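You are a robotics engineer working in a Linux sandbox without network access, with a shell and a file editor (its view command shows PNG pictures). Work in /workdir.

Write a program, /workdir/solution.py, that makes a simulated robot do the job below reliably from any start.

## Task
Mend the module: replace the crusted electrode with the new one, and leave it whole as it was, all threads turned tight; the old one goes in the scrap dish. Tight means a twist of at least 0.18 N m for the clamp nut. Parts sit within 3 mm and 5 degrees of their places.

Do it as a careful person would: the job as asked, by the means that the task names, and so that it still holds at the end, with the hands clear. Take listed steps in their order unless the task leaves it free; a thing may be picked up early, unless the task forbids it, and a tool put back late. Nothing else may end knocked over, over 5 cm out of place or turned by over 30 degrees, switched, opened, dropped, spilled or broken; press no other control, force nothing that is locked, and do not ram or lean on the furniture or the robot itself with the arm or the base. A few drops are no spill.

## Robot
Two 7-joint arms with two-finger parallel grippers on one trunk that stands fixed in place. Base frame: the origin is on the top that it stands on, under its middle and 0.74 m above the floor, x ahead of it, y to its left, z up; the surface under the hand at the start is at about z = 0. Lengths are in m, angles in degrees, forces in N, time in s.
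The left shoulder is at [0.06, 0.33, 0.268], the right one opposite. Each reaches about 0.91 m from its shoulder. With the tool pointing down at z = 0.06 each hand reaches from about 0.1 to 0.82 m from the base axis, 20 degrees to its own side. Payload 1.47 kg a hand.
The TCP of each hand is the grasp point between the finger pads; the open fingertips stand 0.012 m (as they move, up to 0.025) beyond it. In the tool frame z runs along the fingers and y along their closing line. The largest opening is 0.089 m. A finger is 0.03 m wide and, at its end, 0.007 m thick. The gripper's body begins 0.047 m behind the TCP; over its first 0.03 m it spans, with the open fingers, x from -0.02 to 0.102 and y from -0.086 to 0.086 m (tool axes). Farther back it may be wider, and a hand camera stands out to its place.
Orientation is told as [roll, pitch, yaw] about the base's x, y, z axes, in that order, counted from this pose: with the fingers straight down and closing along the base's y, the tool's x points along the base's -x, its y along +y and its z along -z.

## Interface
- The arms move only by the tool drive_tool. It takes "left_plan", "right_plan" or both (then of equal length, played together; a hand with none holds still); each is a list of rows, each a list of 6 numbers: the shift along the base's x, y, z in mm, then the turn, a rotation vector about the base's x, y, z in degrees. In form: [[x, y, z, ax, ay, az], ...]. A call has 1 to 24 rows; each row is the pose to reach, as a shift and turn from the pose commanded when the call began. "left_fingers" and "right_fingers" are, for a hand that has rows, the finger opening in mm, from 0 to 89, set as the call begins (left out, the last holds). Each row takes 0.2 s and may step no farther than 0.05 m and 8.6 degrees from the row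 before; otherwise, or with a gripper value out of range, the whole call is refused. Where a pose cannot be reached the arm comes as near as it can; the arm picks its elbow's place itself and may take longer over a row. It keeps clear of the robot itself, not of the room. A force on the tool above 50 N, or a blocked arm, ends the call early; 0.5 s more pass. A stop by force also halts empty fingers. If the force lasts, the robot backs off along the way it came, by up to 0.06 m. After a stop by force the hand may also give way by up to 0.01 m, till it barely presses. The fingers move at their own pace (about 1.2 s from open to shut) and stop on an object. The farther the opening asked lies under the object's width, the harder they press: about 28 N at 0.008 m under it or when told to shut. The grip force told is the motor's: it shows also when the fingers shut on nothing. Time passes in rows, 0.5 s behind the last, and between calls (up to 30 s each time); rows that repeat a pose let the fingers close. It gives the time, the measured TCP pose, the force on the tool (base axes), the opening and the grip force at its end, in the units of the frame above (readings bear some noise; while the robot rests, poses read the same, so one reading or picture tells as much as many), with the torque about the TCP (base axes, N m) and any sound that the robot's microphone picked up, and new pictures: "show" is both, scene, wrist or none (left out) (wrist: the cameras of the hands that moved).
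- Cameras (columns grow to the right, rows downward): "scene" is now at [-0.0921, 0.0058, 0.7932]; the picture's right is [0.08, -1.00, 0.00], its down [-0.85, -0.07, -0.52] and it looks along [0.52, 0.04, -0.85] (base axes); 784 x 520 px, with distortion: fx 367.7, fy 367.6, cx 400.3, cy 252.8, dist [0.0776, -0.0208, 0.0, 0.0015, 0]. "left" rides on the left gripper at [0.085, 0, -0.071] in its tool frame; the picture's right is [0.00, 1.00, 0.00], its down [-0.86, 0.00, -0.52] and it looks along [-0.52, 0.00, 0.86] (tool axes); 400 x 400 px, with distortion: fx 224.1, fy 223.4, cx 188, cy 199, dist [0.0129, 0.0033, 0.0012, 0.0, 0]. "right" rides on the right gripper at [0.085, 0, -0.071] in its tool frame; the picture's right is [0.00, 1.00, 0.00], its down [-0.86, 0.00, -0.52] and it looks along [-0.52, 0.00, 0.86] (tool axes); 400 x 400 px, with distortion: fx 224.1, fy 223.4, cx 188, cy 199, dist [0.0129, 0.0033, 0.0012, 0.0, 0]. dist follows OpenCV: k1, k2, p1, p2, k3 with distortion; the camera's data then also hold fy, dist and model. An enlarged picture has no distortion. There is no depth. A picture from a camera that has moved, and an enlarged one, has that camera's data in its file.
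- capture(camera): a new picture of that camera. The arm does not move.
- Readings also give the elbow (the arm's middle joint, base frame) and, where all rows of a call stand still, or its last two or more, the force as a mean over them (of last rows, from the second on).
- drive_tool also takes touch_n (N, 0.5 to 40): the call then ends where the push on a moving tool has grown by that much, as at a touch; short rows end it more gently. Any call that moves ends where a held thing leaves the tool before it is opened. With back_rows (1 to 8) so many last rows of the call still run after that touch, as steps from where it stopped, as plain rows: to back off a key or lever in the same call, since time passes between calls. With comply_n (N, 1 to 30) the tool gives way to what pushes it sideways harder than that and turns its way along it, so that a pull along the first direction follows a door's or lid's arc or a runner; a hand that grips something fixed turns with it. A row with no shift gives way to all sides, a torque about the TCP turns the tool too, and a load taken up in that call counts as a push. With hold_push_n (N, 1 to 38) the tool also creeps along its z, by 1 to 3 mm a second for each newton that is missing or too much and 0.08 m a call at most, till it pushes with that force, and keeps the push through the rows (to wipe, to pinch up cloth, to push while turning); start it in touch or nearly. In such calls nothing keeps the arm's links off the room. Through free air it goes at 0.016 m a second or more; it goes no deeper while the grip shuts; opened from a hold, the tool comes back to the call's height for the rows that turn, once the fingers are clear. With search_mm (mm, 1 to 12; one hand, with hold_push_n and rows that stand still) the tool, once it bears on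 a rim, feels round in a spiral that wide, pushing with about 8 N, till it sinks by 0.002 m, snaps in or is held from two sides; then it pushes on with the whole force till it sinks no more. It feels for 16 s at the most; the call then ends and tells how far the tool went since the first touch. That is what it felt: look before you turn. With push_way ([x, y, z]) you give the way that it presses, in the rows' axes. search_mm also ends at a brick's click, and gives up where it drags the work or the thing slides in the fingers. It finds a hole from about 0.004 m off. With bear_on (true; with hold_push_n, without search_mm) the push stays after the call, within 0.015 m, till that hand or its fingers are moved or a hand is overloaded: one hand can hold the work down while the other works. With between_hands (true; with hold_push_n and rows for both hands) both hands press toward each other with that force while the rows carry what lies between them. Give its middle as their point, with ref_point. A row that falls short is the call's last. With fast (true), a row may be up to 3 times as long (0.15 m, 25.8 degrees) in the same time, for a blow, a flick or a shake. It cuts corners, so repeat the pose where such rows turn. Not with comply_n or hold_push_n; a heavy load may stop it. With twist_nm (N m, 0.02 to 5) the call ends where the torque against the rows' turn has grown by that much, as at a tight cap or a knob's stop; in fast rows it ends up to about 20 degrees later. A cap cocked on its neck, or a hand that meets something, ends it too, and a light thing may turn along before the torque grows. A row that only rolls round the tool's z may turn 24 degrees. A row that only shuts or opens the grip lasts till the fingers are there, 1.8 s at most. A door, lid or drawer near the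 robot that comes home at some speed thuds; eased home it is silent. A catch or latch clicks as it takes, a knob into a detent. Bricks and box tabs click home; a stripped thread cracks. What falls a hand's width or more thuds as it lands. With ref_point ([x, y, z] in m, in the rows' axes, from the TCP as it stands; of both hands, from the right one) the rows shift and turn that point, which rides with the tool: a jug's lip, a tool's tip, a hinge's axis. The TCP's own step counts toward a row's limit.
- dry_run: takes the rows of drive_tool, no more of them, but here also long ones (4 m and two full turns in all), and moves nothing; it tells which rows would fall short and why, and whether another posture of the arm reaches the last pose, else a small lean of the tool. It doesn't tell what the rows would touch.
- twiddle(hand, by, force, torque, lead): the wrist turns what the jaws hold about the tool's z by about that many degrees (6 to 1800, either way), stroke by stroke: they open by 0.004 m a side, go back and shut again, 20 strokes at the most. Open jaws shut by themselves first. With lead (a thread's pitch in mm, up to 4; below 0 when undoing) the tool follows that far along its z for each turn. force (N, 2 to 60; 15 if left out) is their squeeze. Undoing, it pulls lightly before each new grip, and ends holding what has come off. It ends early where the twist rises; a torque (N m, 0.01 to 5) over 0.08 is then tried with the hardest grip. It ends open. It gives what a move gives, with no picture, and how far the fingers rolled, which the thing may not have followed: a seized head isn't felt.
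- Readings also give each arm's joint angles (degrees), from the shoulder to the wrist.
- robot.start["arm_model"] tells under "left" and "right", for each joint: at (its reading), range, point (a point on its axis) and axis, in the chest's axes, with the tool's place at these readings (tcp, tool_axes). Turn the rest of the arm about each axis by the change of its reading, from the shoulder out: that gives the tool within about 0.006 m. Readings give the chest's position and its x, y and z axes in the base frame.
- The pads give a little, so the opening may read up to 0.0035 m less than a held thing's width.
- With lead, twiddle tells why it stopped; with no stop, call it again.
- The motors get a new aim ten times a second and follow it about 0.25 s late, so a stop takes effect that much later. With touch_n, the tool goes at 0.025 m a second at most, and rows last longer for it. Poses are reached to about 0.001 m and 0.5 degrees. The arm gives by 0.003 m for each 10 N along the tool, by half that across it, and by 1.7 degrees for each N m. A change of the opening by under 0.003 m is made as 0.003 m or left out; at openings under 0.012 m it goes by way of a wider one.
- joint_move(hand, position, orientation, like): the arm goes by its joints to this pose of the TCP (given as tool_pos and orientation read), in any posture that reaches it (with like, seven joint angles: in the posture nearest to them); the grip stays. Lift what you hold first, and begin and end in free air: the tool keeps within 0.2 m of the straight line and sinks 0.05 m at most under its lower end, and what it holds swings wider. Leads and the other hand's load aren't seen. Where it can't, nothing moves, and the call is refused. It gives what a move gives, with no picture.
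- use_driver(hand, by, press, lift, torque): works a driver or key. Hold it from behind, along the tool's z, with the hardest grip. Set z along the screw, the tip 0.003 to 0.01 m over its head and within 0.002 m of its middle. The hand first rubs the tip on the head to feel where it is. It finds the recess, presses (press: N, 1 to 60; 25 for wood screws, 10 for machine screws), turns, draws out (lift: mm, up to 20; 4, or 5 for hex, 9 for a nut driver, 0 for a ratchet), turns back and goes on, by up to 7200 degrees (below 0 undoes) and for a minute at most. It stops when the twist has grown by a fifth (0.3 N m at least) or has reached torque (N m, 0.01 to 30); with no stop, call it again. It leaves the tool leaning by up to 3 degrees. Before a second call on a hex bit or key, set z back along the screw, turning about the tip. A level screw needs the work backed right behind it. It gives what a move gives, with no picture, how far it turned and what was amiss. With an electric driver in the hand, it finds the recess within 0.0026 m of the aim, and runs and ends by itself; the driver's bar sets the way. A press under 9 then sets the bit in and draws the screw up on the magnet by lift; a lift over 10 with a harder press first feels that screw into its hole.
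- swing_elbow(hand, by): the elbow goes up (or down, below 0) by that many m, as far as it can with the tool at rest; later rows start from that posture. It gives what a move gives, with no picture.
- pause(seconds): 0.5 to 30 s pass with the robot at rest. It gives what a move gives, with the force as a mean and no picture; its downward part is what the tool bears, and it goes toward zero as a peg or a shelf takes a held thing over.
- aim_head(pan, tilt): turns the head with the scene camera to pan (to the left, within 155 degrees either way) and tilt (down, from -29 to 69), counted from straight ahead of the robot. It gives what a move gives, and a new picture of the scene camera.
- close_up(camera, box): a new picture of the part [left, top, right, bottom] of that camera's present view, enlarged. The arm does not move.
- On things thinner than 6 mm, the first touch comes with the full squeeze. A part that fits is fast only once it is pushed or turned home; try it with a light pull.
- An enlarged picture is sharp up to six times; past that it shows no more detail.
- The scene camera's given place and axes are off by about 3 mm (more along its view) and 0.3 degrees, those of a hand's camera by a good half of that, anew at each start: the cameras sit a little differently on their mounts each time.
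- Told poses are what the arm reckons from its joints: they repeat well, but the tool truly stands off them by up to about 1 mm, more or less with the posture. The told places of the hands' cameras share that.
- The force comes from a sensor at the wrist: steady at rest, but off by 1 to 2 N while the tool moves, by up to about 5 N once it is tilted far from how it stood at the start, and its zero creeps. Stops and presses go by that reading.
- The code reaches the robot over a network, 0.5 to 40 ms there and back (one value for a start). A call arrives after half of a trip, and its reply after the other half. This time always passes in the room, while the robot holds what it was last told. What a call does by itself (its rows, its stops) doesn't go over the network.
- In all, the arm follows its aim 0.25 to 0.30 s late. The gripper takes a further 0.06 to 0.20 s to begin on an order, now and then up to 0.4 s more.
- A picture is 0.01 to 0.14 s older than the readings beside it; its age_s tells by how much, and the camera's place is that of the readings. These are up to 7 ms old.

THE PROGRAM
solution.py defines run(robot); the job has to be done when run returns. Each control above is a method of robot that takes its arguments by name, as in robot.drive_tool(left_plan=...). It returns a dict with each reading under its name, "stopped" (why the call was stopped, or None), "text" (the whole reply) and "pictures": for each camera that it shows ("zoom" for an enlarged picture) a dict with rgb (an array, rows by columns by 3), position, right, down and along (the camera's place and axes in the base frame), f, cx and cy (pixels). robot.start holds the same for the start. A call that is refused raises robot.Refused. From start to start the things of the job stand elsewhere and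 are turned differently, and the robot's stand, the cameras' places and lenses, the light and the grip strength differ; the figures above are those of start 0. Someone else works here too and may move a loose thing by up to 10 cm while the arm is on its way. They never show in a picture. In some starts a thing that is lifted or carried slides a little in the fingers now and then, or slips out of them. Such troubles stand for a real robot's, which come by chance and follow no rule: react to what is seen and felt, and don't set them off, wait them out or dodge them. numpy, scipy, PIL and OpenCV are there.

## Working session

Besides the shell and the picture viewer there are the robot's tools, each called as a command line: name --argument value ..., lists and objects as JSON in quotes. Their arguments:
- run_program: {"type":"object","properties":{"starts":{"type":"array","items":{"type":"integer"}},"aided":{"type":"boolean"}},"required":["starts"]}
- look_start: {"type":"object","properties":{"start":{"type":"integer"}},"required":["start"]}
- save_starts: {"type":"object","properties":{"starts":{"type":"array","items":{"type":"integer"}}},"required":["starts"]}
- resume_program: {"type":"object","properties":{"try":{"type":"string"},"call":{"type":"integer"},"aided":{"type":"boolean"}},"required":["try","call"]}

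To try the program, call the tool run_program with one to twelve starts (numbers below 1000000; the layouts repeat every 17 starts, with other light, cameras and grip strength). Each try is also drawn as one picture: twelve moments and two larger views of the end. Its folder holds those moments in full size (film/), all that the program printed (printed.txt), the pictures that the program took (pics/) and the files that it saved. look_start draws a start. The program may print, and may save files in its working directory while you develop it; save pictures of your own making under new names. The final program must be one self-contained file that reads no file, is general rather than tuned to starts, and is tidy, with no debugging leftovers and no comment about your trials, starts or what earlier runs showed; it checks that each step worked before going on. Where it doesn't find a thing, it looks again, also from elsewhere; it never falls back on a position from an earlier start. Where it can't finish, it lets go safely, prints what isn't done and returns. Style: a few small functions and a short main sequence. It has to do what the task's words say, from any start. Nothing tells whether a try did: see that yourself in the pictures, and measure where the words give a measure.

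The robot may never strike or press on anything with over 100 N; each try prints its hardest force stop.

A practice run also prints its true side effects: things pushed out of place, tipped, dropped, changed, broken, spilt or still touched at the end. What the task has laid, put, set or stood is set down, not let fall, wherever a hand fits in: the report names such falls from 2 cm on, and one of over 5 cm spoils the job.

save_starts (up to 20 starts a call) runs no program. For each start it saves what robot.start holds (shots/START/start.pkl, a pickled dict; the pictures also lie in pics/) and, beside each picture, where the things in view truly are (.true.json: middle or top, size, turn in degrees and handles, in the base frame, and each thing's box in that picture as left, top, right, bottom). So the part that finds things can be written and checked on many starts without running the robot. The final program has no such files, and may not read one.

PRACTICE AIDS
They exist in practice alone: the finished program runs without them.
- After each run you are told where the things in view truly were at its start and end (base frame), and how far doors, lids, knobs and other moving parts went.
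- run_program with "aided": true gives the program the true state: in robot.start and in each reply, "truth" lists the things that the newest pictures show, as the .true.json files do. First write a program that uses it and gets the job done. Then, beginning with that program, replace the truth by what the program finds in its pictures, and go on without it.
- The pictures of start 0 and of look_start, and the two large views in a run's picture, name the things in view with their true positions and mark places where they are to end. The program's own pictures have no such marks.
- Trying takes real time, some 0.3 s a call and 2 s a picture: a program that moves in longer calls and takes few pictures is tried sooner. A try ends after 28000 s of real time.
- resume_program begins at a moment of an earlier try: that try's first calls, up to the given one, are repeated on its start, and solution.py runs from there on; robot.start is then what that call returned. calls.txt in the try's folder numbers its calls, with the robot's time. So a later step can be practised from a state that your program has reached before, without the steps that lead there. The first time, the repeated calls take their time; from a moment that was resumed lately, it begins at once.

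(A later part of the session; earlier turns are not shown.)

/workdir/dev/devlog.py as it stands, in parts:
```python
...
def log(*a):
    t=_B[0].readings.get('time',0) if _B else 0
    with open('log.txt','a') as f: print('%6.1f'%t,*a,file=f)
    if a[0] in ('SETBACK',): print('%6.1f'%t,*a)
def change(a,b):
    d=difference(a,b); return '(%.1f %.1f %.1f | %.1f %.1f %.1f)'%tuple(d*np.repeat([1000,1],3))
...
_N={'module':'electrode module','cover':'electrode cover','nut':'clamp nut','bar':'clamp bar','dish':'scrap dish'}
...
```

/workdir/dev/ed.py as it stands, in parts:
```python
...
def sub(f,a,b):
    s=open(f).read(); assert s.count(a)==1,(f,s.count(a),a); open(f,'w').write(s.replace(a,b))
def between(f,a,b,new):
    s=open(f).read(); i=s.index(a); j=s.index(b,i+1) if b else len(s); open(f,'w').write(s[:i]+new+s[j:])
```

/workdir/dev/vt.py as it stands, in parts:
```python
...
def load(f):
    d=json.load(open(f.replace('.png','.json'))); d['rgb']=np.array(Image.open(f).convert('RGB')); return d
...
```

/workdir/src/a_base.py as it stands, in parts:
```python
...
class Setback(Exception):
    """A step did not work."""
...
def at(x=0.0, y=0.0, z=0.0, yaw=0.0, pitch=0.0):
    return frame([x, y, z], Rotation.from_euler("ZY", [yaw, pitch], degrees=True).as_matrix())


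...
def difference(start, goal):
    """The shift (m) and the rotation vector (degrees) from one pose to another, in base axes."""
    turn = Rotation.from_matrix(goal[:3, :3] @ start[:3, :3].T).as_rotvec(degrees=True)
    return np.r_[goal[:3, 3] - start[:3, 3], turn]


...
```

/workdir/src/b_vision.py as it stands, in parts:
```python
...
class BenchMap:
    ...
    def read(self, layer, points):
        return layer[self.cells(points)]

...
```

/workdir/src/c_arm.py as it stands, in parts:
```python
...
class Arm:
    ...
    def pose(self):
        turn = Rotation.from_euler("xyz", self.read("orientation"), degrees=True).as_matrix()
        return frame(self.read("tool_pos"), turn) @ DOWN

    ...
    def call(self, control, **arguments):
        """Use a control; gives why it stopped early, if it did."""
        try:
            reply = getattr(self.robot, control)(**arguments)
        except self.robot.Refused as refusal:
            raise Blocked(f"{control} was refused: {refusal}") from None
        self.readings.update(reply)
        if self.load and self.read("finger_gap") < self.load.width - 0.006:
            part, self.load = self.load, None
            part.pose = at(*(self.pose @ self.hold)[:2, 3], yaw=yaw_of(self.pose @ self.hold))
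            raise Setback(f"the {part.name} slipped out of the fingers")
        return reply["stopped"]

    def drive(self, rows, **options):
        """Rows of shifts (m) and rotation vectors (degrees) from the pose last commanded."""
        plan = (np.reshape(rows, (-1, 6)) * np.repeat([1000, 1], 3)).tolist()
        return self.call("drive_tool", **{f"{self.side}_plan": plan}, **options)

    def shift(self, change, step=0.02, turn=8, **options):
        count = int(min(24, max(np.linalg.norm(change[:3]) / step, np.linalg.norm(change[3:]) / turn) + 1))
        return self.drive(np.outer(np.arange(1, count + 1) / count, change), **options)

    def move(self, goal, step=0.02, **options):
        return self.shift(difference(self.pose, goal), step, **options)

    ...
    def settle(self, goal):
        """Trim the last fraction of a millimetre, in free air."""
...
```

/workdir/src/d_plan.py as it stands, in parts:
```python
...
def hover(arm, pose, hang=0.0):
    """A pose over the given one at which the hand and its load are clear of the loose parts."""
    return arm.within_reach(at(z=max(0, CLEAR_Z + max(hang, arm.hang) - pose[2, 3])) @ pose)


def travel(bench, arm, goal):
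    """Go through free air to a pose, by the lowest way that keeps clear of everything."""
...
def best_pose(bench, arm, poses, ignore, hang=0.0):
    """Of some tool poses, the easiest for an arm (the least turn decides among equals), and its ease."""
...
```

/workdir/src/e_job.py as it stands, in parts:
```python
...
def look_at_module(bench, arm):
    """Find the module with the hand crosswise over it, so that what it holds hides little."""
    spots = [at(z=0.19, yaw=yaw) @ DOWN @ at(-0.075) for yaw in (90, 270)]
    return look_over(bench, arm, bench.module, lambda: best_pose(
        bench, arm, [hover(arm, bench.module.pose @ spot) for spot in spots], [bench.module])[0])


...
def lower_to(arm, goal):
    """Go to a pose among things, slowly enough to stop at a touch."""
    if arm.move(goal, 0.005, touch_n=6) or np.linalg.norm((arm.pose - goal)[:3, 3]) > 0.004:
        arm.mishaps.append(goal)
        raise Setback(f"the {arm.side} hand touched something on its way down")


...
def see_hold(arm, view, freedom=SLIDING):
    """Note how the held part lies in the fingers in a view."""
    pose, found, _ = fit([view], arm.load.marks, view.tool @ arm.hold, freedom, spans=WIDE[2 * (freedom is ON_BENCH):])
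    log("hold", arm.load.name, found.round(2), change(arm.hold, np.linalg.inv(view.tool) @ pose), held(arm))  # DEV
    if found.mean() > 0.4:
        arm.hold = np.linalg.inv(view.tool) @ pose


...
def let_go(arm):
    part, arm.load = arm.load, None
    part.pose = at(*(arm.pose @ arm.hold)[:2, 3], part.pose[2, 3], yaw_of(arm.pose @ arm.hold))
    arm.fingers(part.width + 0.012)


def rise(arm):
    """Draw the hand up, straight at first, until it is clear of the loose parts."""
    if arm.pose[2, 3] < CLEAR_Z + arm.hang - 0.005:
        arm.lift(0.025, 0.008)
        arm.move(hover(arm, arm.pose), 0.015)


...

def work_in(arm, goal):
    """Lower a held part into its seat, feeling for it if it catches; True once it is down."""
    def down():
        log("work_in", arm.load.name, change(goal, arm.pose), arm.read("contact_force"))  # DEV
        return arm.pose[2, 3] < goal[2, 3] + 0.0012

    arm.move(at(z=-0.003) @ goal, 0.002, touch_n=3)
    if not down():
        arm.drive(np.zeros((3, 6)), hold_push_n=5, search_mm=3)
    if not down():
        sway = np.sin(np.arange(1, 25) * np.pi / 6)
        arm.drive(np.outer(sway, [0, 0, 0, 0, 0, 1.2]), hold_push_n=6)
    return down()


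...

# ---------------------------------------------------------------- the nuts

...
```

```bash
cd /workdir && cat dev/x1.py dev/devlog.py dev/build.py dev/t8.py dev/t6.py dev/t2.py dev/ed.py dev/mont.py dev/vt.py; ls runs; ls
```

```text
def wiggle(arm, radius, sway, push=4):
    t = np.arange(1, 25) / 24
    r = radius * np.sin(np.pi * t)
    rows = np.zeros((24, 6)); rows[:, 0], rows[:, 1] = r * np.cos(6 * np.pi * t), r * np.sin(6 * np.pi * t)
    rows[:, 5] = sway * np.sin(4 * np.pi * t)
    return arm.drive(rows, hold_push_n=push)

def truth_of(bench, arm):
    arm.look(); T = bench.readings.get('truth') or []
    T = T['things'] if isinstance(T, dict) else T
    return {t['name']: t for t in T if 'centre' in t}

def run(robot):
    bench = Bench(robot); watch(bench)
    attempt(bench, survey); attempt(bench, calibrate)
    arm, part = bench.worker, bench.cover
    rng = np.random.default_rng(int(1e6 * abs(bench.module.pose[0, 3])))
    try:
        attempt(bench, lambda b: take(b, arm, part))
        attempt(bench, park, arm, arm)
        attempt(bench, lambda b: take(b, arm, part))
        for k in range(12):
            kind = 'ABC'[k % 3]
            hold, share = seen_hold(arm, look_at_module(bench, arm))
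            if np.linalg.norm((hold - arm.hold)[:3, 3]) > 0.0012:
                log('SETBACK', 'slid'); park(bench, arm, arm); take(bench, arm, part); look_at_module(bench, arm)
            e = rng.uniform(-1, 1, 3) * [0.001, 0.001, 0.6]
            goal, _ = best_pose(bench, arm, [bench.module.pose @ at(e[0], e[1], yaw=e[2]) @ part.seat @ np.linalg.inv(arm.hold)], [bench.module])
            travel(bench, arm, hover(arm, goal))
            arm.move(at(z=0.1) @ goal)
            arm.move(at(z=0.014) @ goal, 0.005, touch_n=6)
            t0 = bench.readings['time']; zs = []
            def z():
                zs.append(round(1000 * (arm.pose[2, 3] - goal[2, 3]), 1)); return zs[-1] < 2.7
            if kind == 'C':
                tilted = goal @ at(z=0.121) @ at(0.0012, pitch=0) @ at(pitch=-1.5) @ at(z=-0.121)
                arm.move(tilted @ at(z=-0.014))
                arm.move(tilted @ at(z=-0.003), 0.002, touch_n=3); z()
                for r in (0.0015,):
                    t = np.arange(1, 13) / 12; rows = np.zeros((12, 6)); rows[:, :3] = np.outer(r * np.sin(2 * np.pi * t), goal[:3, 1])
                    arm.drive(rows, hold_push_n=4); z()
                d = difference(tilted, goal); d[2] = 0
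                arm.shift(d, 0.0005, 0.2, hold_push_n=4)
                for r in (0.0012, 0.002):
                    if z(): break
                    wiggle(arm, r, 400 * r)
                z()
            else:
                arm.move(at(z=-0.003) @ goal, 0.002, touch_n=3)
                if kind == 'A':
                    if not z(): arm.drive(np.zeros((3, 6)), hold_push_n=5, search_mm=3)
                    if not z(): arm.drive(np.outer(np.sin(np.arange(1, 25) * np.pi / 6), [0, 0, 0, 0, 0, 1.2]), hold_push_n=6)
                else:
                    for r in (0.0012, 0.002, 0.0028):
                        if z(): break
                        wiggle(arm, r, 400 * r)
                z()
            log('TRIAL', kind, zs[-1] < 2.7, np.round(e * [1000, 1000, 1], 1), zs, '%.0fs' % (bench.readings['time'] - t0), change(goal, arm.pose), arm.read('contact_force'))
            rise(arm)
        log('END')
    except Setback as s:
        log('SETBACK', s)
    if not arm.load:
        robot.aim_head(pan=0, tilt=62); travel(bench, arm, hover(arm, at(z=.1) @ arm.pose)); log(truth_of(bench, arm).get('electrode cover'))
_B=[]
def watch(b):
    _B.append(b); np.set_printoptions(suppress=True,linewidth=200); 
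    try: np.set_printoptions(legacy='1.25')
    except Exception: pass
    cap=b.robot.capture
def log(*a):
    t=_B[0].readings.get('time',0) if _B else 0
    with open('log.txt','a') as f: print('%6.1f'%t,*a,file=f)
    if a[0] in ('SETBACK',): print('%6.1f'%t,*a)
def change(a,b):
    d=difference(a,b); return '(%.1f %.1f %.1f | %.1f %.1f %.1f)'%tuple(d*np.repeat([1000,1],3))
def held(arm):
    p=min(grips(arm.load,True)+grips(arm.load),key=lambda g: np.linalg.norm(difference(np.linalg.inv(g),arm.hold)*np.repeat([1000,1],3)))
    return change(np.linalg.inv(p),arm.hold)
_N={'module':'electrode module','cover':'electrode cover','nut':'clamp nut','bar':'clamp bar','dish':'scrap dish'}
def against_truth(part,pose):
    T=_B[0].readings.get('truth') or []
    T=[t for t in (T['things'] if isinstance(T,dict) else T) if t['name']==_N.get(part.name,part.name) and 'centre' in t]
    if not T: return ''
    t=min(T,key=lambda t:np.linalg.norm(np.array(t['centre'][:2])-pose[:2,3]))
    return 'truth err %.1f %.1f yaw %.1f z %.3f tilt %s'%(*(1000*(pose[:2,3]-t['centre'][:2])),wrap(yaw_of(pose)-t['yaw'],180),t['centre'][2],t['tilt'])
import sys,re
src='\n\n'.join(open(f'/workdir/src/{n}.py').read().strip('\n')+'\n' for n in ('a_base','b_vision','c_arm','d_plan','e_job'))
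if 'final' in sys.argv: src=''.join(l for l in src.splitlines(True) if not l.rstrip().endswith('# DEV'))
else: src+='\n'+open('/workdir/dev/devlog.py').read()
open('/workdir/solution.py','w').write(src); compile(src,'s','exec'); print(len(src.splitlines()),'lines')
"""offline: whole sequence on all layouts"""
from t6 import *
S={s%17:(s,d) for s,d in surveys()}
def hold(b,a,p,T):
    setq(a,a.solve(T)); p.pose=b.pose_of(p); p.seated=False; a.load,a.hold=p,np.linalg.inv(T)@p.pose; H=hover(a,T); setq(a,a.solve(H)); return apart(H,T)
def put(b,a,t):
    p=a.load; src=p.pose; p.pose=free_place(b,a,t,p,a.hold)[0]; a.load=None; return ' %s %.2f'%(p.name[:3],apart(src,p.pose))
ims=[]
for L in map(int,sys.argv[1:]) if sys.argv[1:] else range(17):
    t0=time.time(); b=setup(*S[L]); m=b.map
    me=[merit(b,a) for a in b.arms]; w=b.worker=b.arms[np.argmax(me)]
    line=f'{L:2d} {w.side:5s} merit {me[0]:.3f} {me[1]:.3f} str {[int(np.ptp(stroke_range(b,w,n))) for n in b.nuts]}'
    try:
        for p in (b.cover,*b.nuts,b.bar):
            T,e=best_pose(b,w,[b.pose_of(p)@g for g in grips(p)],[b.module],p.grip_z); sh=hold(b,w,p,T); line+=put(b,w,w)+('(%.3f)'%e if e<.02 else '')+(' SHIFT%.3f'%sh if sh>1e-4 else '')
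        line+=f' | new {ease_over(b,w,b.new,b.new.pose,[]):.3f} dish {[round(float(ease_over(b,a,b.new,b.dish.pose,[b.dish])),3) for a in (w,b.other(w))]}'
        if ease_over(b,w,b.new,b.new.pose,[])<0.008:
            R=[best_pose(b,a,[b.new.pose@g for g in grips(b.new,True)],[b.new],b.new.grip_z) for a in b.arms]
            for a,(T,e) in zip(b.arms,R): line+=f' {a.side} {e:.3f}/{np.degrees(np.arccos(-T[2,2])):.0f}'
            i=int(np.argmax([e+.003*(a is w) for a,(T,e) in zip(b.arms,R)])); hold(b,b.arms[i],b.new,R[i][0]); line+=put(b,b.arms[i],w)
    except Setback as x: line+=' !! '+str(x)
    print(line,'%.0fs'%(time.time()-t0),flush=True)
    im=np.clip(m.rgb*150,0,255); im[m.bench]=im[m.bench]*.7+[0,60,0]; G=level_grid(m.CENTRE,m.RADIUS,m.CELL); wl=m.to_wall(G.reshape(-1,3)).reshape(G.shape[:2])<0; im[wl]=im[wl]*.6+[100,0,0]; im[~m.seen]*=.5; im=im.astype(np.uint8).copy()
    for p in b.parts: im[m.cells(moved(b.pose_of(p),p.shape))]=(255,0,255) if p in (b.cover,b.bar,*b.nuts,b.new) else (255,255,0)
    im=np.ascontiguousarray(im[::-1,::-1][40:320,20:340]); cv2.putText(im,f'{L} {w.side}',(5,20),0,.6,(0,255,255),2); ims.append(im)
ims=ims+[0*ims[0]]*(-len(ims)%6)
cv2.imwrite('/tmp/m.png',np.vstack([np.hstack(ims[i:i+6]) for i in range(0,len(ims),6)])[...,::-1])
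from t2 import *
import glob
np.set_printoptions(suppress=True,precision=3,linewidth=200)
def scene(s): return {'scene':load(sorted(glob.glob(f'runs/0[12]*_start{s}/pics/00[1-9]_scene.png'))[-1])}
def worst(b,arm,q,obs):
    body=arm.body(q); D=cdist(body[:,:3],obs[:,:3])-obs[:,3]-body[:,3:]; i,j=np.unravel_index(D.argmin(),D.shape); return round(D.min(),3),i,obs[j], round((b.map.to_wall(body)-body[:,3]).min(),3)
if __name__=='__main__':
    b=setup(1,scene(1)); w=b.worker=b.arms[1]; p=b.cover
    T,e=best_pose(b,w,[b.pose_of(p)@g for g in grips(p)],[b.module]); 
    for g in grips(p):
        T=b.pose_of(p)@g if p.seated else p.pose@g
        setq(w,w.solve(T)); w.load,w.hold=p,np.linalg.inv(g); setq(w,w.solve(hover(w,T)))
        pl=free_place(b,w,w); goal=hover(w,pl@g); print(pl[:3,3],yaw_of(pl),goal[:3,3],w.solve(goal),w.joints, worst(b,w,w.solve(goal),b.obstacles(w)), worst(b,w,w.solve(pl@g),b.obstacles(w)))
import sys,time,pickle; sys.path.insert(0,'dev')
from data import *
def log(*a): pass
exec(''.join(open(f'src/{n}.py').read() for n in ('a_base','b_vision','c_arm','d_plan')))
D={9:(.226,-.174,-119),11:(.203,-.178,-71)}
class Fake: start=pickle.load(open('shots/0/start.pkl','rb'))
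def setq(a,q):
    T=a.chain(q)[2]; a.readings.update({a.side+'_joint angles':q,a.side+'_tool_pos':T[:3,3],a.side+'_orientation':Rotation.from_matrix((T@DOWN)[:3,:3]).as_euler('xyz',degrees=True)})
def setup(s,d):
    t=truth(s%17)
    if s%17 in D: e=D[s%17]; t['scrap dish']=dict(centre=e[:2],yaw=e[2])
    b=Bench(Fake); P=lambda n: at(*t[n]['centre'][:2],yaw=t[n]['yaw'])
    b.module.pose,b.new.pose,b.dish.pose=P('electrode module'),P('new electrode'),P('scrap dish'); b.parts.append(make_leaflet(P('module leaflet')))
    for a in b.arms: setq(a,a.solve(a.home))
    known=np.concatenate([b.things(),b.stands[b.stands[:,2]<.3],*[a.at_home for a in b.arms]])
    b.map=BenchMap(View(d['scene']),known,[b.module.pose,b.dish.pose,at(.13,.13),at(.13,-.13)]); return b
if __name__=='__main__':
  ims=[]; done=set()
  for s,d in surveys()[::-1]:
    if s%17 in done: continue
    done.add(s%17); t0=time.time(); b=setup(s,d); m=b.map
    me=[merit(b,a) for a in b.arms]; w=b.worker=b.arms[np.argmax(me)]
    line=f'{s%17:2d} {w.side:5s} merit {me[0]:.3f} {me[1]:.3f} strokes {[int(np.ptp(stroke_range(b,w,n))) for n in b.nuts]} new {ease_over(b,w,b.new,b.new.pose,[]):.3f} dish {[round(float(ease_over(b,a,b.new,b.dish.pose,[b.dish])),3) for a in (w,b.other(w))]}'
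    if ease_over(b,w,b.new,b.new.pose,[])<0.008:
        for a in b.arms:
            T,e=best_pose(b,a,[b.new.pose@g for g in grips(b.new,True)],[b.new]); line+=f' lean {a.side} {e:.3f} {np.degrees(np.arccos(-T[2,2])):.0f}'
    for p in (b.cover,*b.nuts,b.bar):
        T,e=best_pose(b,w,[b.pose_of(p)@g for g in grips(p)],[b.module]); setq(w,w.solve(T)); w.load,w.hold=p,np.linalg.inv(T)@b.pose_of(p); p.pose=b.pose_of(p); p.seated=False
        try: p.pose=free_place(b,w,w)
        except Setback as x: line+=str(x)
        w.load=None
    print(line,'%.1fs'%(time.time()-t0))
    im=np.clip(m.rgb*150,0,255); im[m.bench]=im[m.bench]*.7+[0,60,0]; G=level_grid(m.CENTRE,m.RADIUS,m.CELL); wl=m.to_wall(G.reshape(-1,3)).reshape(G.shape[:2])<0; im[wl]=im[wl]*.6+[100,0,0]; im[~m.seen]*=.5; im=im.astype(np.uint8).copy()
    for p in b.parts: im[m.cells(moved(b.pose_of(p),p.shape))]=(255,0,255) if p in (b.cover,b.bar,*b.nuts) else (255,255,0)
    im=np.ascontiguousarray(im[::-1,::-1][40:320,20:340]); cv2.putText(im,f'{s%17} {w.side}',(5,20),0,.6,(0,255,255),2); ims.append(im)
  ims=ims[::-1]+[0*ims[0]]*(18-len(ims))
  cv2.imwrite('/tmp/m.png',np.vstack([np.hstack(ims[i:i+6]) for i in range(0,18,6)])[...,::-1])
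A,B,C,D,J=(f'/workdir/src/{n}.py' for n in ('a_base','b_vision','c_arm','d_plan','e_job'))
def sub(f,a,b):
    s=open(f).read(); assert s.count(a)==1,(f,s.count(a),a); open(f,'w').write(s.replace(a,b))
def between(f,a,b,new):
    s=open(f).read(); i=s.index(a); j=s.index(b,i+1) if b else len(s); open(f,'w').write(s[:i]+new+s[j:])
import sys,glob
from PIL import Image, ImageDraw
fs=sys.argv[2:]; n=int(sys.argv[1])
ims=[Image.open(f).convert('RGB') for f in fs]
w=max(i.width for i in ims); h=max(i.height for i in ims)
W=Image.new('RGB',(w*n,h*((len(ims)+n-1)//n)))
for i,(f,im) in enumerate(zip(fs,ims)):
    ImageDraw.Draw(im).text((3,3),f.split('/')[-1],fill=(255,0,255))
    W.paste(im,((i%n)*w,(i//n)*h))
W.save('/tmp/m.png')
import numpy as np, cv2, json
from PIL import Image
def load(f):
    d=json.load(open(f.replace('.png','.json'))); d['rgb']=np.array(Image.open(f).convert('RGB')); return d
def proj(p,X):
    A=np.array([p['right'],p['down'],p['along']]); c=(np.asarray(X)-p['position'])@A.T
    x=c[...,0]/c[...,2]; y=c[...,1]/c[...,2]; k1,k2,p1,p2,k3=p.get('dist',[0]*5); r=x*x+y*y; g=1+r*(k1+r*(k2+r*k3))
    return np.stack([p['f']*(x*g+2*p1*x*y+p2*(r+2*x*x))+p['cx'],p.get('fy',p['f'])*(y*g+p1*(r+2*y*y)+2*p2*x*y)+p['cy']],-1)
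def plane(p,o,a,b,ra,rb,res):
    A,B=np.meshgrid(np.arange(ra[0],ra[1],res),np.arange(rb[1],rb[0],-res))
    uv=proj(p,np.array(o)+A[...,None]*a+B[...,None]*b).astype(np.float32)
    im=cv2.remap(p['rgb'],uv[...,0],uv[...,1],cv2.INTER_CUBIC)
    for t in np.arange(np.ceil(ra[0]*100),ra[1]*100): 
        x=int(round((t/100-ra[0])/res)); cv2.line(im,(x,0),(x,6),(255,0,255)); cv2.putText(im,str(int(t)),(x-5,17),0,0.35,(255,0,255))
    for t in np.arange(np.ceil(rb[0]*100),rb[1]*100): 
        y=int(round((rb[1]-t/100)/res)); cv2.line(im,(0,y),(6,y),(255,0,255)); cv2.putText(im,str(int(t)),(8,y+4),0,0.35,(255,0,255))
    return im
002_start9
003_start0
004_start0
005_start0
006_start0
008_start17
008_start18
008_start19
008_start20
008_start21
008_start22
008_start24
008_start25
008_start26
008_start27
008_start28
009_start29
009_start30
009_start31
009_start32
009_start33
009_start40
010_start0
011_start0
012_start0
013_start0
014_start102
014_start103
014_start104
014_start105
014_start106
014_start107
014_start109
014_start110
014_start111
014_start112
014_start113
014_start114
015_start0
016_start0
017_start0
018_start0
019_start0
019_start1
019_start10
019_start12
019_start14
019_start2
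019_start4
019_start9
020_start200
020_start201
020_start203
020_start204
020_start205
020_start206
020_start207
020_start208
020_start209
020_start211
020_start212
dev
pics
runs
shots
solution.py
src
start0
```

View /workdir/start0/pics/000_scene.png

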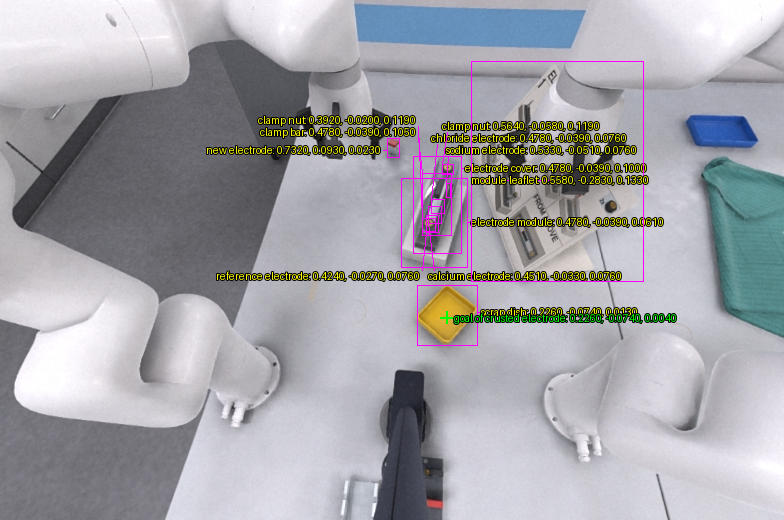

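```bash
cd /workdir && ls runs/019_start0 runs/019_start0/pics | head -90; cat runs/019_start0/log.txt | grep -v "settle\|stroke\|travel" | head -120; nproc
```

```text
runs/019_start0:
calls.txt
film
film.png
log.txt
pics
printed.txt
solution.py

runs/019_start0/pics:
000_left.json
000_left.png
000_right.json
000_right.png
000_scene.json
000_scene.png
007_scene.json
007_scene.png
008_left.json
008_left.png
009_right.json
009_right.png
012_left.json
012_left.png
015_left.json
015_left.png
017_left.json
017_left.png
019_left.json
019_left.png
022_left.json
022_left.png
026_left.json
026_left.png
028_left.json
028_left.png
037_left.json
037_left.png
053_left.json
053_left.png
057_left.json
057_left.png
059_left.json
059_left.png
116_left.json
116_left.png
130_left.json
130_left.png
134_left.json
134_left.png
136_left.json
136_left.png
184_left.json
184_left.png
198_left.json
198_left.png
200_left.json
200_left.png
207_left.json
207_left.png
219_left.json
219_left.png
223_left.json
223_left.png
225_left.json
225_left.png
233_left.json
233_left.png
237_left.json
237_left.png
248_left.json
248_left.png
251_left.json
251_left.png
259_left.json
259_left.png
263_left.json
263_left.png
278_left.json
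278_left.png
280_left.json
280_left.png
289_left.json
289_left.png
293_left.json
293_left.png
307_left.json
307_left.png
309_left.json
309_left.png
   0.0 == find the parts
  13.3 hunt module ['0.91 0.477 -0.037', '0.90 0.477 -0.039', '0.84 0.481 -0.035']
  13.3 hunt dish ['0.75 0.230 -0.070', '0.71 0.224 -0.072', '0.65 0.227 -0.072', '0.48 0.228 -0.058', '0.47 0.221 -0.085']
  13.3 hunt new electrode ['1.00 0.733 0.098', '1.00 0.731 0.096', '1.00 0.730 0.091', '0.92 0.733 0.098', '0.92 0.732 0.096', '0.64 0.722 -0.539']
  13.3 worker left
  13.3 == measure the module
  30.2 locate module [0.85 0.59 1.   1.  ] 0.86 (0.9 -1.3 0.0 | 0.0 -0.0 0.0) truth err 0.2 0.8 yaw 0.2 z 0.061 tilt 0
  43.4 calibrate [0.52 0.67 1.   1.  ] (0.8 0.7 0.1 | 0.1 -0.1 -0.1) truth err 0.5 0.5 yaw 0.3 z 0.061 tilt 0
  43.4 == take the cover off
  51.3 locate module [0.81 0.95 1.   1.  ] 0.94 (0.1 0.1 -0.0 | 0.0 0.0 0.0) truth err 0.6 0.6 yaw 0.4 z 0.061 tilt 0
  52.0 locate module [0.81 0.91 1.   1.  ] 0.93 (-0.1 -0.3 -0.0 | 0.0 -0.0 -0.0) truth err 0.5 0.3 yaw 0.3 z 0.061 tilt 0
  57.7 at grip (-0.0 -0.7 0.7 | 0.1 0.3 -0.4)
  59.0 gap cover 0.0141 28.0 [-1.3  2.2  0.9]
  59.0 hold cover [0.49 0.38 0.61] (-0.2 -0.2 -0.0 | 0.0 0.0 -0.2) (-0.7 -0.0 0.7 | 0.1 -0.4 0.0)
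  73.8 set_down cover True (0.4 0.2 -0.4 | 0.0 0.1 -0.2)
  77.5 == take a nut off
  81.4 locate module [0.9  0.65 1.  ] 0.85 (0.1 -0.0 0.0 | -0.0 0.0 0.1) truth err 0.6 0.3 yaw 0.4 z 0.061 tilt 0
  87.5 straddle [  4. 134. 264.] [1.] (-0.1 0.2 0.4 | 0.0 0.0 -0.4)
 171.9 hold nut [1.] (-0.9 -0.3 0.0 | -0.0 -0.0 -0.4) (-0.0 -0.0 0.0 | -0.1 0.2 0.0)
 191.2 set_down nut True (0.2 -0.6 0.0 | -0.0 -0.0 0.0)
 195.9 == take a nut off
 203.4 locate module [0.79 1.  ] 0.9 (0.2 0.2 -0.0 | 0.0 -0.0 -0.0) truth err 0.8 0.7 yaw 0.4 z 0.061 tilt 0
 210.7 straddle [ 12. 142. 272.] [1.] (-0.3 -0.2 0.7 | 0.0 -0.0 0.4)
 293.2 hold nut [1.] (-0.9 -0.4 -0.0 | -0.0 -0.0 0.2) (0.0 -0.0 0.0 | 0.2 -0.3 0.0)
 308.0 set_down nut True (0.5 0.4 0.5 | -0.2 -0.3 0.3)
 312.7 == take the bar off
 320.1 locate module [0.96] 0.96 (0.0 0.1 -0.0 | 0.0 0.0 0.0) truth err 0.5 0.5 yaw 0.4 z 0.061 tilt 0
 322.7 locate module [0.83] 0.83 (-1.6 0.6 -0.0 | -0.0 -0.0 0.0) truth err -1.1 1.1 yaw 0.4 z 0.061 tilt 0
 327.5 at grip (-0.0 -0.1 0.3 | -0.0 -0.0 -0.1)
 329.0 gap bar 0.02 27.4 [ 0.1 -0.4  0. ]
 329.0 hold bar [0.63 0.59 0.8 ] (-1.7 -0.1 0.0 | 0.0 0.0 0.0) (-0.1 -0.0 0.3 | 0.0 0.0 -0.0)
 345.2 set_down bar True (-0.0 -0.5 -0.2 | 0.0 -0.2 -0.0)
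 350.0 == find the crusted electrode
 355.6 locate module [0.92 0.   1.   0.  ] 0.98 (1.5 -0.1 -0.0 | 0.0 -0.0 180.0) truth err 0.4 0.9 yaw 0.4 z 0.061 tilt 0
 355.6 direction [array([0.88, 0.  , 0.75, 0.  ]), array([0.94, 1.  , 1.  , 1.  ])]
 355.6 == scrap the crusted electrode
 361.6 locate module [0.83 1.   0.79 0.9 ] 0.88 (0.6 -0.5 -0.0 | 0.0 0.0 -0.1) truth err 1.0 0.5 yaw 0.4 z 0.061 tilt 0
 364.9 locate module [0.81 1.   0.98 0.88] 0.92 (-0.5 0.2 -0.0 | 0.0 0.0 -0.0) truth err 0.5 0.7 yaw 0.3 z 0.061 tilt 0
 370.7 at grip (-0.0 -0.5 -0.1 | 0.0 0.1 0.2)
 372.0 gap crusted electrode 0.026 27.7 [-0.1 -0.8  0.1]
 372.0 hold crusted electrode [0.81] (0.6 -0.2 -0.0 | 0.0 -0.0 0.5) (0.0 -0.0 0.0 | 0.0 0.1 0.0)
 377.0 locate dish [0.85] 0.85 (-3.1 -3.3 -0.0 | 0.0 -0.0 -1.0) truth err 0.9 0.3 yaw 0.3 z 0.013 tilt 0
 388.0 set_down crusted electrode True (0.1 0.3 -0.0 | 0.1 0.1 0.3)
 392.3 == fit the new electrode
 395.9 locate new electrode [1.] 1.0 (-0.6 -3.8 -0.0 | 0.0 0.0 0.7) truth err 0.6 1.4 yaw 0.1 z 0.023 tilt 0
 401.3 locate new electrode [1.] 1.0 (0.5 -0.2 -0.0 | 0.0 0.0 0.0) truth err 1.1 1.1 yaw 0.2 z 0.023 tilt 0
 407.1 at grip (0.3 0.3 0.5 | -0.1 -0.2 -0.1)
 408.6 gap new electrode 0.026 28.5 [-0.1 -0.3  0.4]
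 408.6 hold new electrode [1.] (1.1 0.3 0.0 | -0.0 0.0 0.5) (-0.1 -0.0 0.5 | -0.1 -0.2 -0.0)
 414.3 locate module [0.9 1.  1.  1. ] 0.97 (-0.0 -0.3 -0.0 | -0.0 -0.0 0.0) truth err 0.5 0.4 yaw 0.4 z 0.061 tilt 0
 414.3 hold new electrode [1.] (0.2 0.2 0.0 | 0.0 -0.0 -0.2) (1.0 0.3 0.5 | -0.1 -0.2 0.5)
 426.3 work_in new electrode (-0.1 0.4 14.9 | -0.1 0.1 0.1) [-0.2  0.1 -0.1]
 429.5 work_in new electrode (-0.5 0.1 -0.1 | 0.1 -0.1 -0.4) [ 0.1 -0.1  0.7]
 429.5 work_in new electrode (-0.5 0.1 -0.1 | 0.1 -0.1 -0.4) [ 0.1 -0.1  0.7]
 433.4 == put the bar on
 436.1 locate bar [1.   1.   0.92] 0.97 (-1.0 -0.4 -0.0 | 0.0 0.0 -0.0) truth err 0.2 0.2 yaw -0.0 z 0.006 tilt 0
 442.7 locate bar [1.   0.62 0.86] 0.83 (0.7 0.1 -0.0 | 0.0 0.0 0.1) truth err 0.8 0.3 yaw 0.0 z 0.006 tilt 0
 448.1 at grip (0.5 -0.1 -0.1 | 0.3 -0.1 -0.0)
 449.6 gap bar 0.02 28.2 [-0.2 -0.4  0.1]
 449.6 hold bar [1.   0.56 0.81] (-0.1 -0.1 -0.0 | 0.0 -0.0 0.0) (0.5 -0.0 -0.1 | 0.3 0.0 0.0)
 458.8 locate module [0.73 0.94 0.16 0.47] 0.58 (-0.0 0.4 -0.0 | -0.0 0.0 -0.0) truth err 0.5 0.8 yaw 0.4 z 0.061 tilt 0
 458.8 hold bar [0.94 1.   0.91] (-0.9 -0.5 -0.0 | -0.0 -0.0 0.0) (0.4 -0.1 -0.1 | 0.3 -0.0 0.0)
 476.2 work_in bar (-0.7 -0.3 0.3 | -0.1 -0.1 0.1) [-0.1  0.   0.5]
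 476.2 work_in bar (-0.7 -0.3 0.3 | -0.1 -0.1 0.1) [-0.1  0.   0.5]
 476.2 work_in bar (-0.7 -0.3 0.3 | -0.1 -0.1 0.1) [-0.1  0.   0.5]
 479.9 == put a nut on
 483.0 locate nut [1.] 1.0 (-1.5 1.3 0.0 | 0.0 -0.0 0.0) truth err -0.3 -0.3 yaw -84.0 z 0.008 tilt 0
 489.4 locate nut [1.] 1.0 (0.9 0.2 0.0 | 0.0 -0.0 -0.7) truth err 0.6 -0.1 yaw -84.6 z 0.008 tilt 0
 495.0 at grip (0.0 0.4 1.1 | -0.0 0.0 -0.1)
 496.5 hold nut [1.] (-0.2 0.0 -0.0 | 0.0 -0.0 -1.0) (0.2 0.0 1.1 | 0.0 0.0 -0.0)
 501.7 locate module [0.88] 0.88 (-0.1 -0.6 -0.0 | -0.0 0.0 0.0) truth err 0.3 0.2 yaw 0.4 z 0.061 tilt 0
 501.7 hold nut [1.] (-0.4 0.0 -0.0 | -0.0 -0.0 1.8) (0.0 0.0 1.1 | 0.0 -0.0 -1.0)
 508.2 work_in nut (0.3 0.2 0.4 | -0.1 0.0 0.1) [-0.1  0.   1.3]
 508.2 work_in nut (0.3 0.2 0.4 | -0.1 0.0 0.1) [-0.1  0.   1.3]
 508.2 work_in nut (0.3 0.2 0.4 | -0.1 0.0 0.1) [-0.1  0.   1.3]
 511.6 == tighten it
 513.9 locate module [0.85 0.92] 0.89 (0.5 0.1 0.0 | -0.0 0.0 0.1) truth err 0.8 0.3 yaw 0.4 z 0.061 tilt 0
 519.8 straddle [264. 134.   4.] [1.] (-0.4 0.4 0.5 | 0.0 0.0 0.8)
 616.0 down 2160.9920057842087 2160.000000000002
 624.0 tight 8 0.26 -0.04 [ 3.1 -1.2  0.2]
 627.3 == put a nut on
 634.5 locate nut [1.] 1.0 (-1.2 0.1 0.0 | -0.0 -0.0 0.4) truth err -0.6 0.4 yaw -76.4 z 0.008 tilt 0
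 640.9 locate nut [1.] 1.0 (0.9 -0.0 0.0 | -0.0 -0.0 1.0) truth err 0.3 0.4 yaw -75.3 z 0.008 tilt 0
 643.4 at grip (-0.2 -0.2 0.2 | -0.1 0.0 -0.1)
 645.0 hold nut [1.] (0.3 -0.2 0.0 | 0.0 -0.0 -0.5) (-0.3 0.0 0.2 | -0.1 -0.0 0.0)
 654.8 locate module [0.79 1.  ] 0.9 (-0.1 0.2 -0.0 | 0.0 0.0 0.0) truth err 0.3 0.9 yaw 0.4 z 0.061 tilt 0
 654.8 hold nut [1.] (-0.6 -0.1 0.0 | 0.0 -0.0 -0.1) (-0.0 -0.2 0.2 | -0.1 -0.0 -0.5)
 662.0 work_in nut (0.3 -0.2 0.3 | -0.0 -0.0 0.0) [ 0.  -0.3  0.9]
 662.0 work_in nut (0.3 -0.2 0.3 | -0.0 -0.0 0.0) [ 0.  -0.3  0.9]
 662.0 work_in nut (0.3 -0.2 0.3 | -0.0 -0.0 0.0) [ 0.  -0.3  0.9]
 665.5 == tighten it
 667.6 locate module [0.86 0.98 1.  ] 0.95 (-0.5 -0.3 0.0 | 0.0 -0.0 -0.0) truth err -0.1 0.6 yaw 0.4 z 0.061 tilt 0
 674.7 straddle [272. 142.  12.] [1.] (0.4 0.1 0.7 | -0.0 0.0 -0.5)
 776.2 down 2165.5204755389523 2160.000000000002
 779.9 tight 2 0.31 -0.02 [ 0.5 -1.1  0.4]
 783.2 == put the cover on
 786.8 locate cover [0.94 0.94 1.  ] 0.96 (0.5 -0.1 -0.0 | 0.0 -0.0 -0.2) truth err 0.7 1.1 yaw -0.4 z 0.055 tilt 0
 789.6 locate cover [0.98 0.72 0.94] 0.88 (-0.0 -0.1 -0.0 | -0.0 0.0 0.0) truth err 0.6 1.0 yaw -0.4 z 0.055 tilt 0
 795.2 at grip (-0.4 0.2 0.2 | 0.2 0.2 -0.1)
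 796.8 gap cover 0.0141 27.5 [-1.   0.   0.4]
 796.8 hold cover [0.7  0.54 0.65] (-0.4 0.3 -0.0 | -0.0 -0.0 -0.1) (1.0 0.0 -0.0 | -0.3 0.2 0.0)
 803.2 locate module [0.8 1.  1. ] 0.93 (-0.2 0.4 0.0 | 0.0 -0.0 0.0) truth err 0.0 1.0 yaw 0.4 z 0.061 tilt 0
 803.2 hold cover [0.71 0.5  0.5 ] (0.0 -0.2 0.0 | 0.0 0.0 0.0) (0.6 0.3 -0.0 | -0.3 0.2 -0.1)
 816.5 work_in cover (0.4 -0.3 1.3 | -0.0 0.0 -0.1) [-0.3 -0.3  0.4]
 823.4 work_in cover (-0.7 0.6 1.8 | -0.1 -0.5 -1.2) [ 0.4 -1.7 -0.2]
 828.8 work_in cover (-0.0 -0.4 1.2 | 0.0 -0.3 -1.7) [-1.3  0.2  4.8]
 828.8 SETBACK the cover does not go in
 844.3 set_down cover True (0.3 0.2 0.3 | 0.1 -0.0 0.1)
 850.0 locate cover [0.94 0.94 1.  ] 0.96 (-0.2 -0.3 -0.0 | 0.0 -0.0 -0.6) truth err 0.2 1.0 yaw -0.4 z 0.055 tilt 0
 852.8 locate cover [0.98 0.81 0.89] 0.9 (-0.0 -0.2 -0.0 | -0.0 0.0 0.0) truth err 0.1 0.9 yaw -0.4 z 0.055 tilt 0
 855.4 at grip (-0.1 0.2 0.0 | -0.1 0.0 -0.1)
 857.0 gap cover 0.0141 28.5 [-0.8  0.1  0. ]
 857.0 hold cover [0.73 0.55 0.69] (-0.3 0.2 0.0 | 0.0 0.0 -0.1) (0.2 0.0 0.0 | 0.1 0.0 0.0)
 862.6 locate module [0.81 1.   1.  ] 0.94 (0.1 -0.9 0.0 | -0.0 0.0 -0.0) truth err 0.2 0.1 yaw 0.4 z 0.061 tilt 0
 862.6 hold cover [0.71 0.47 0.74] (0.5 0.0 0.0 | -0.0 -0.0 0.1) (-0.0 0.2 0.0 | 0.1 0.0 -0.1)
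 876.4 work_in cover (-0.1 0.5 1.4 | -0.1 -0.2 -0.1) [-0.1  0.1  0. ]
 893.5 work_in cover (0.3 0.7 1.1 | -0.5 -0.7 1.5) [ 3.9 -4.1  1.3]
 893.5 work_in cover (0.3 0.7 1.1 | -0.5 -0.7 1.5) [ 3.9 -4.1  1.3]
 897.4 == draw the hands back
2
```

```bash
cd /workdir && cat > /tmp/e.py <<'EOF'
import sys; sys.path.insert(0,'/workdir/dev')
from ed import *
between(J,'def work_in(','# ---------------------------------------------------------------- the nuts','''def rock(arm, radius):
    """Press lightly while circling and swaying, so that a held part finds its way in."""
    phase = np.arange(1, 25) * np.pi / 24
    circle = radius * np.sin(phase)[:, None] * np.c_[np.cos(6 * phase), np.sin(6 * phase)]
    arm.drive(np.c_[circle, np.zeros((24, 3)), 400 * radius * np.sin(4 * phase)], hold_push_n=4)


def hook_on(arm, goal):
    """Bring one end of the cover down over the module's plate first, then level it."""
    tilted = goal @ arm.hold @ at(0.0012, pitch=1.5) @ np.linalg.inv(arm.hold)
    arm.move(at(z=0.014) @ tilted, 0.005, touch_n=4) or arm.move(at(z=-0.003) @ tilted, 0.002, touch_n=3)
    sway = np.outer(0.0015 * np.sin(np.arange(1, 13) * np.pi / 6), (goal @ arm.hold)[:3, 1])
    arm.drive(np.c_[sway, np.zeros((12, 3))], hold_push_n=4)
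    arm.shift(difference(tilted, goal) * [1, 1, 0, 1, 1, 1], 0.0005, 0.2, hold_push_n=4)


def work_in(arm, goal):
    """Lower a held part into its seat, feeling for it if it catches; True once it is down."""
    def down():
        log("work_in", arm.load.name, change(goal, arm.pose), arm.read("contact_force"))  # DEV
        return arm.pose[2, 3] < goal[2, 3] + 0.0017

    if arm.load.name == "cover":
        hook_on(arm, goal)
    else:
        arm.move(at(z=-0.003) @ goal, 0.002, touch_n=3)
    for radius in (0.0012, 0.002, 0.0028):
        if down():
            return True
        rock(arm, radius)
    if not down():
        arm.drive(np.zeros((3, 6)), hold_push_n=5, search_mm=3)
    return down()


def insert(bench, arm, part, entry):
    """Put the held part into the module; it begins to go in at `entry` over where it comes to rest."""
    see_hold(arm, look_at_module(bench, arm))
    turns = range(0, 360, 30) if part.round else (0, 180) if part is bench.new else (0,)
    goal, _ = best_pose(bench, arm, [bench.module.pose @ part.seat @ at(yaw=yaw) @ np.linalg.inv(arm.hold)
                                     for yaw in turns], [bench.module])
    travel(bench, arm, hover(arm, goal))
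    lower_to(arm, at(z=max(entry + 0.004, 0.03)) @ goal)
    if part is not bench.cover:
        arm.settle(at(z=entry + 0.003) @ goal)
    if not work_in(arm, goal):
        raise Setback(f"the {part.name} does not go in")
    let_go(arm)
    part.seated = True
    rise(arm)


''')
sub(C,'''            raise Setback(f"the {part.name} slipped out''','''            after_slip(self, part)  # DEV
            raise Setback(f"the {part.name} slipped out''')
EOF
python3 /tmp/e.py && cat >> dev/devlog.py <<'EOF'
def after_slip(arm,part):
    log('slip',part.name,'at',(arm.pose@arm.hold)[:3,3].round(3))
    arm.robot.pause(seconds=1.5); T=[]
    for cam in (arm.side,'scene'):
        t=arm.robot.capture(camera=cam).get('truth') or []; T+=t['things'] if isinstance(t,dict) else t
    for t in T:
        if t['name']==_N.get(part.name,part.name): log('   truth',{k:t[k] for k in ('centre','yaw','tilt') if k in t})
EOF
python3 dev/build.py
```

```text
1204 lines
```

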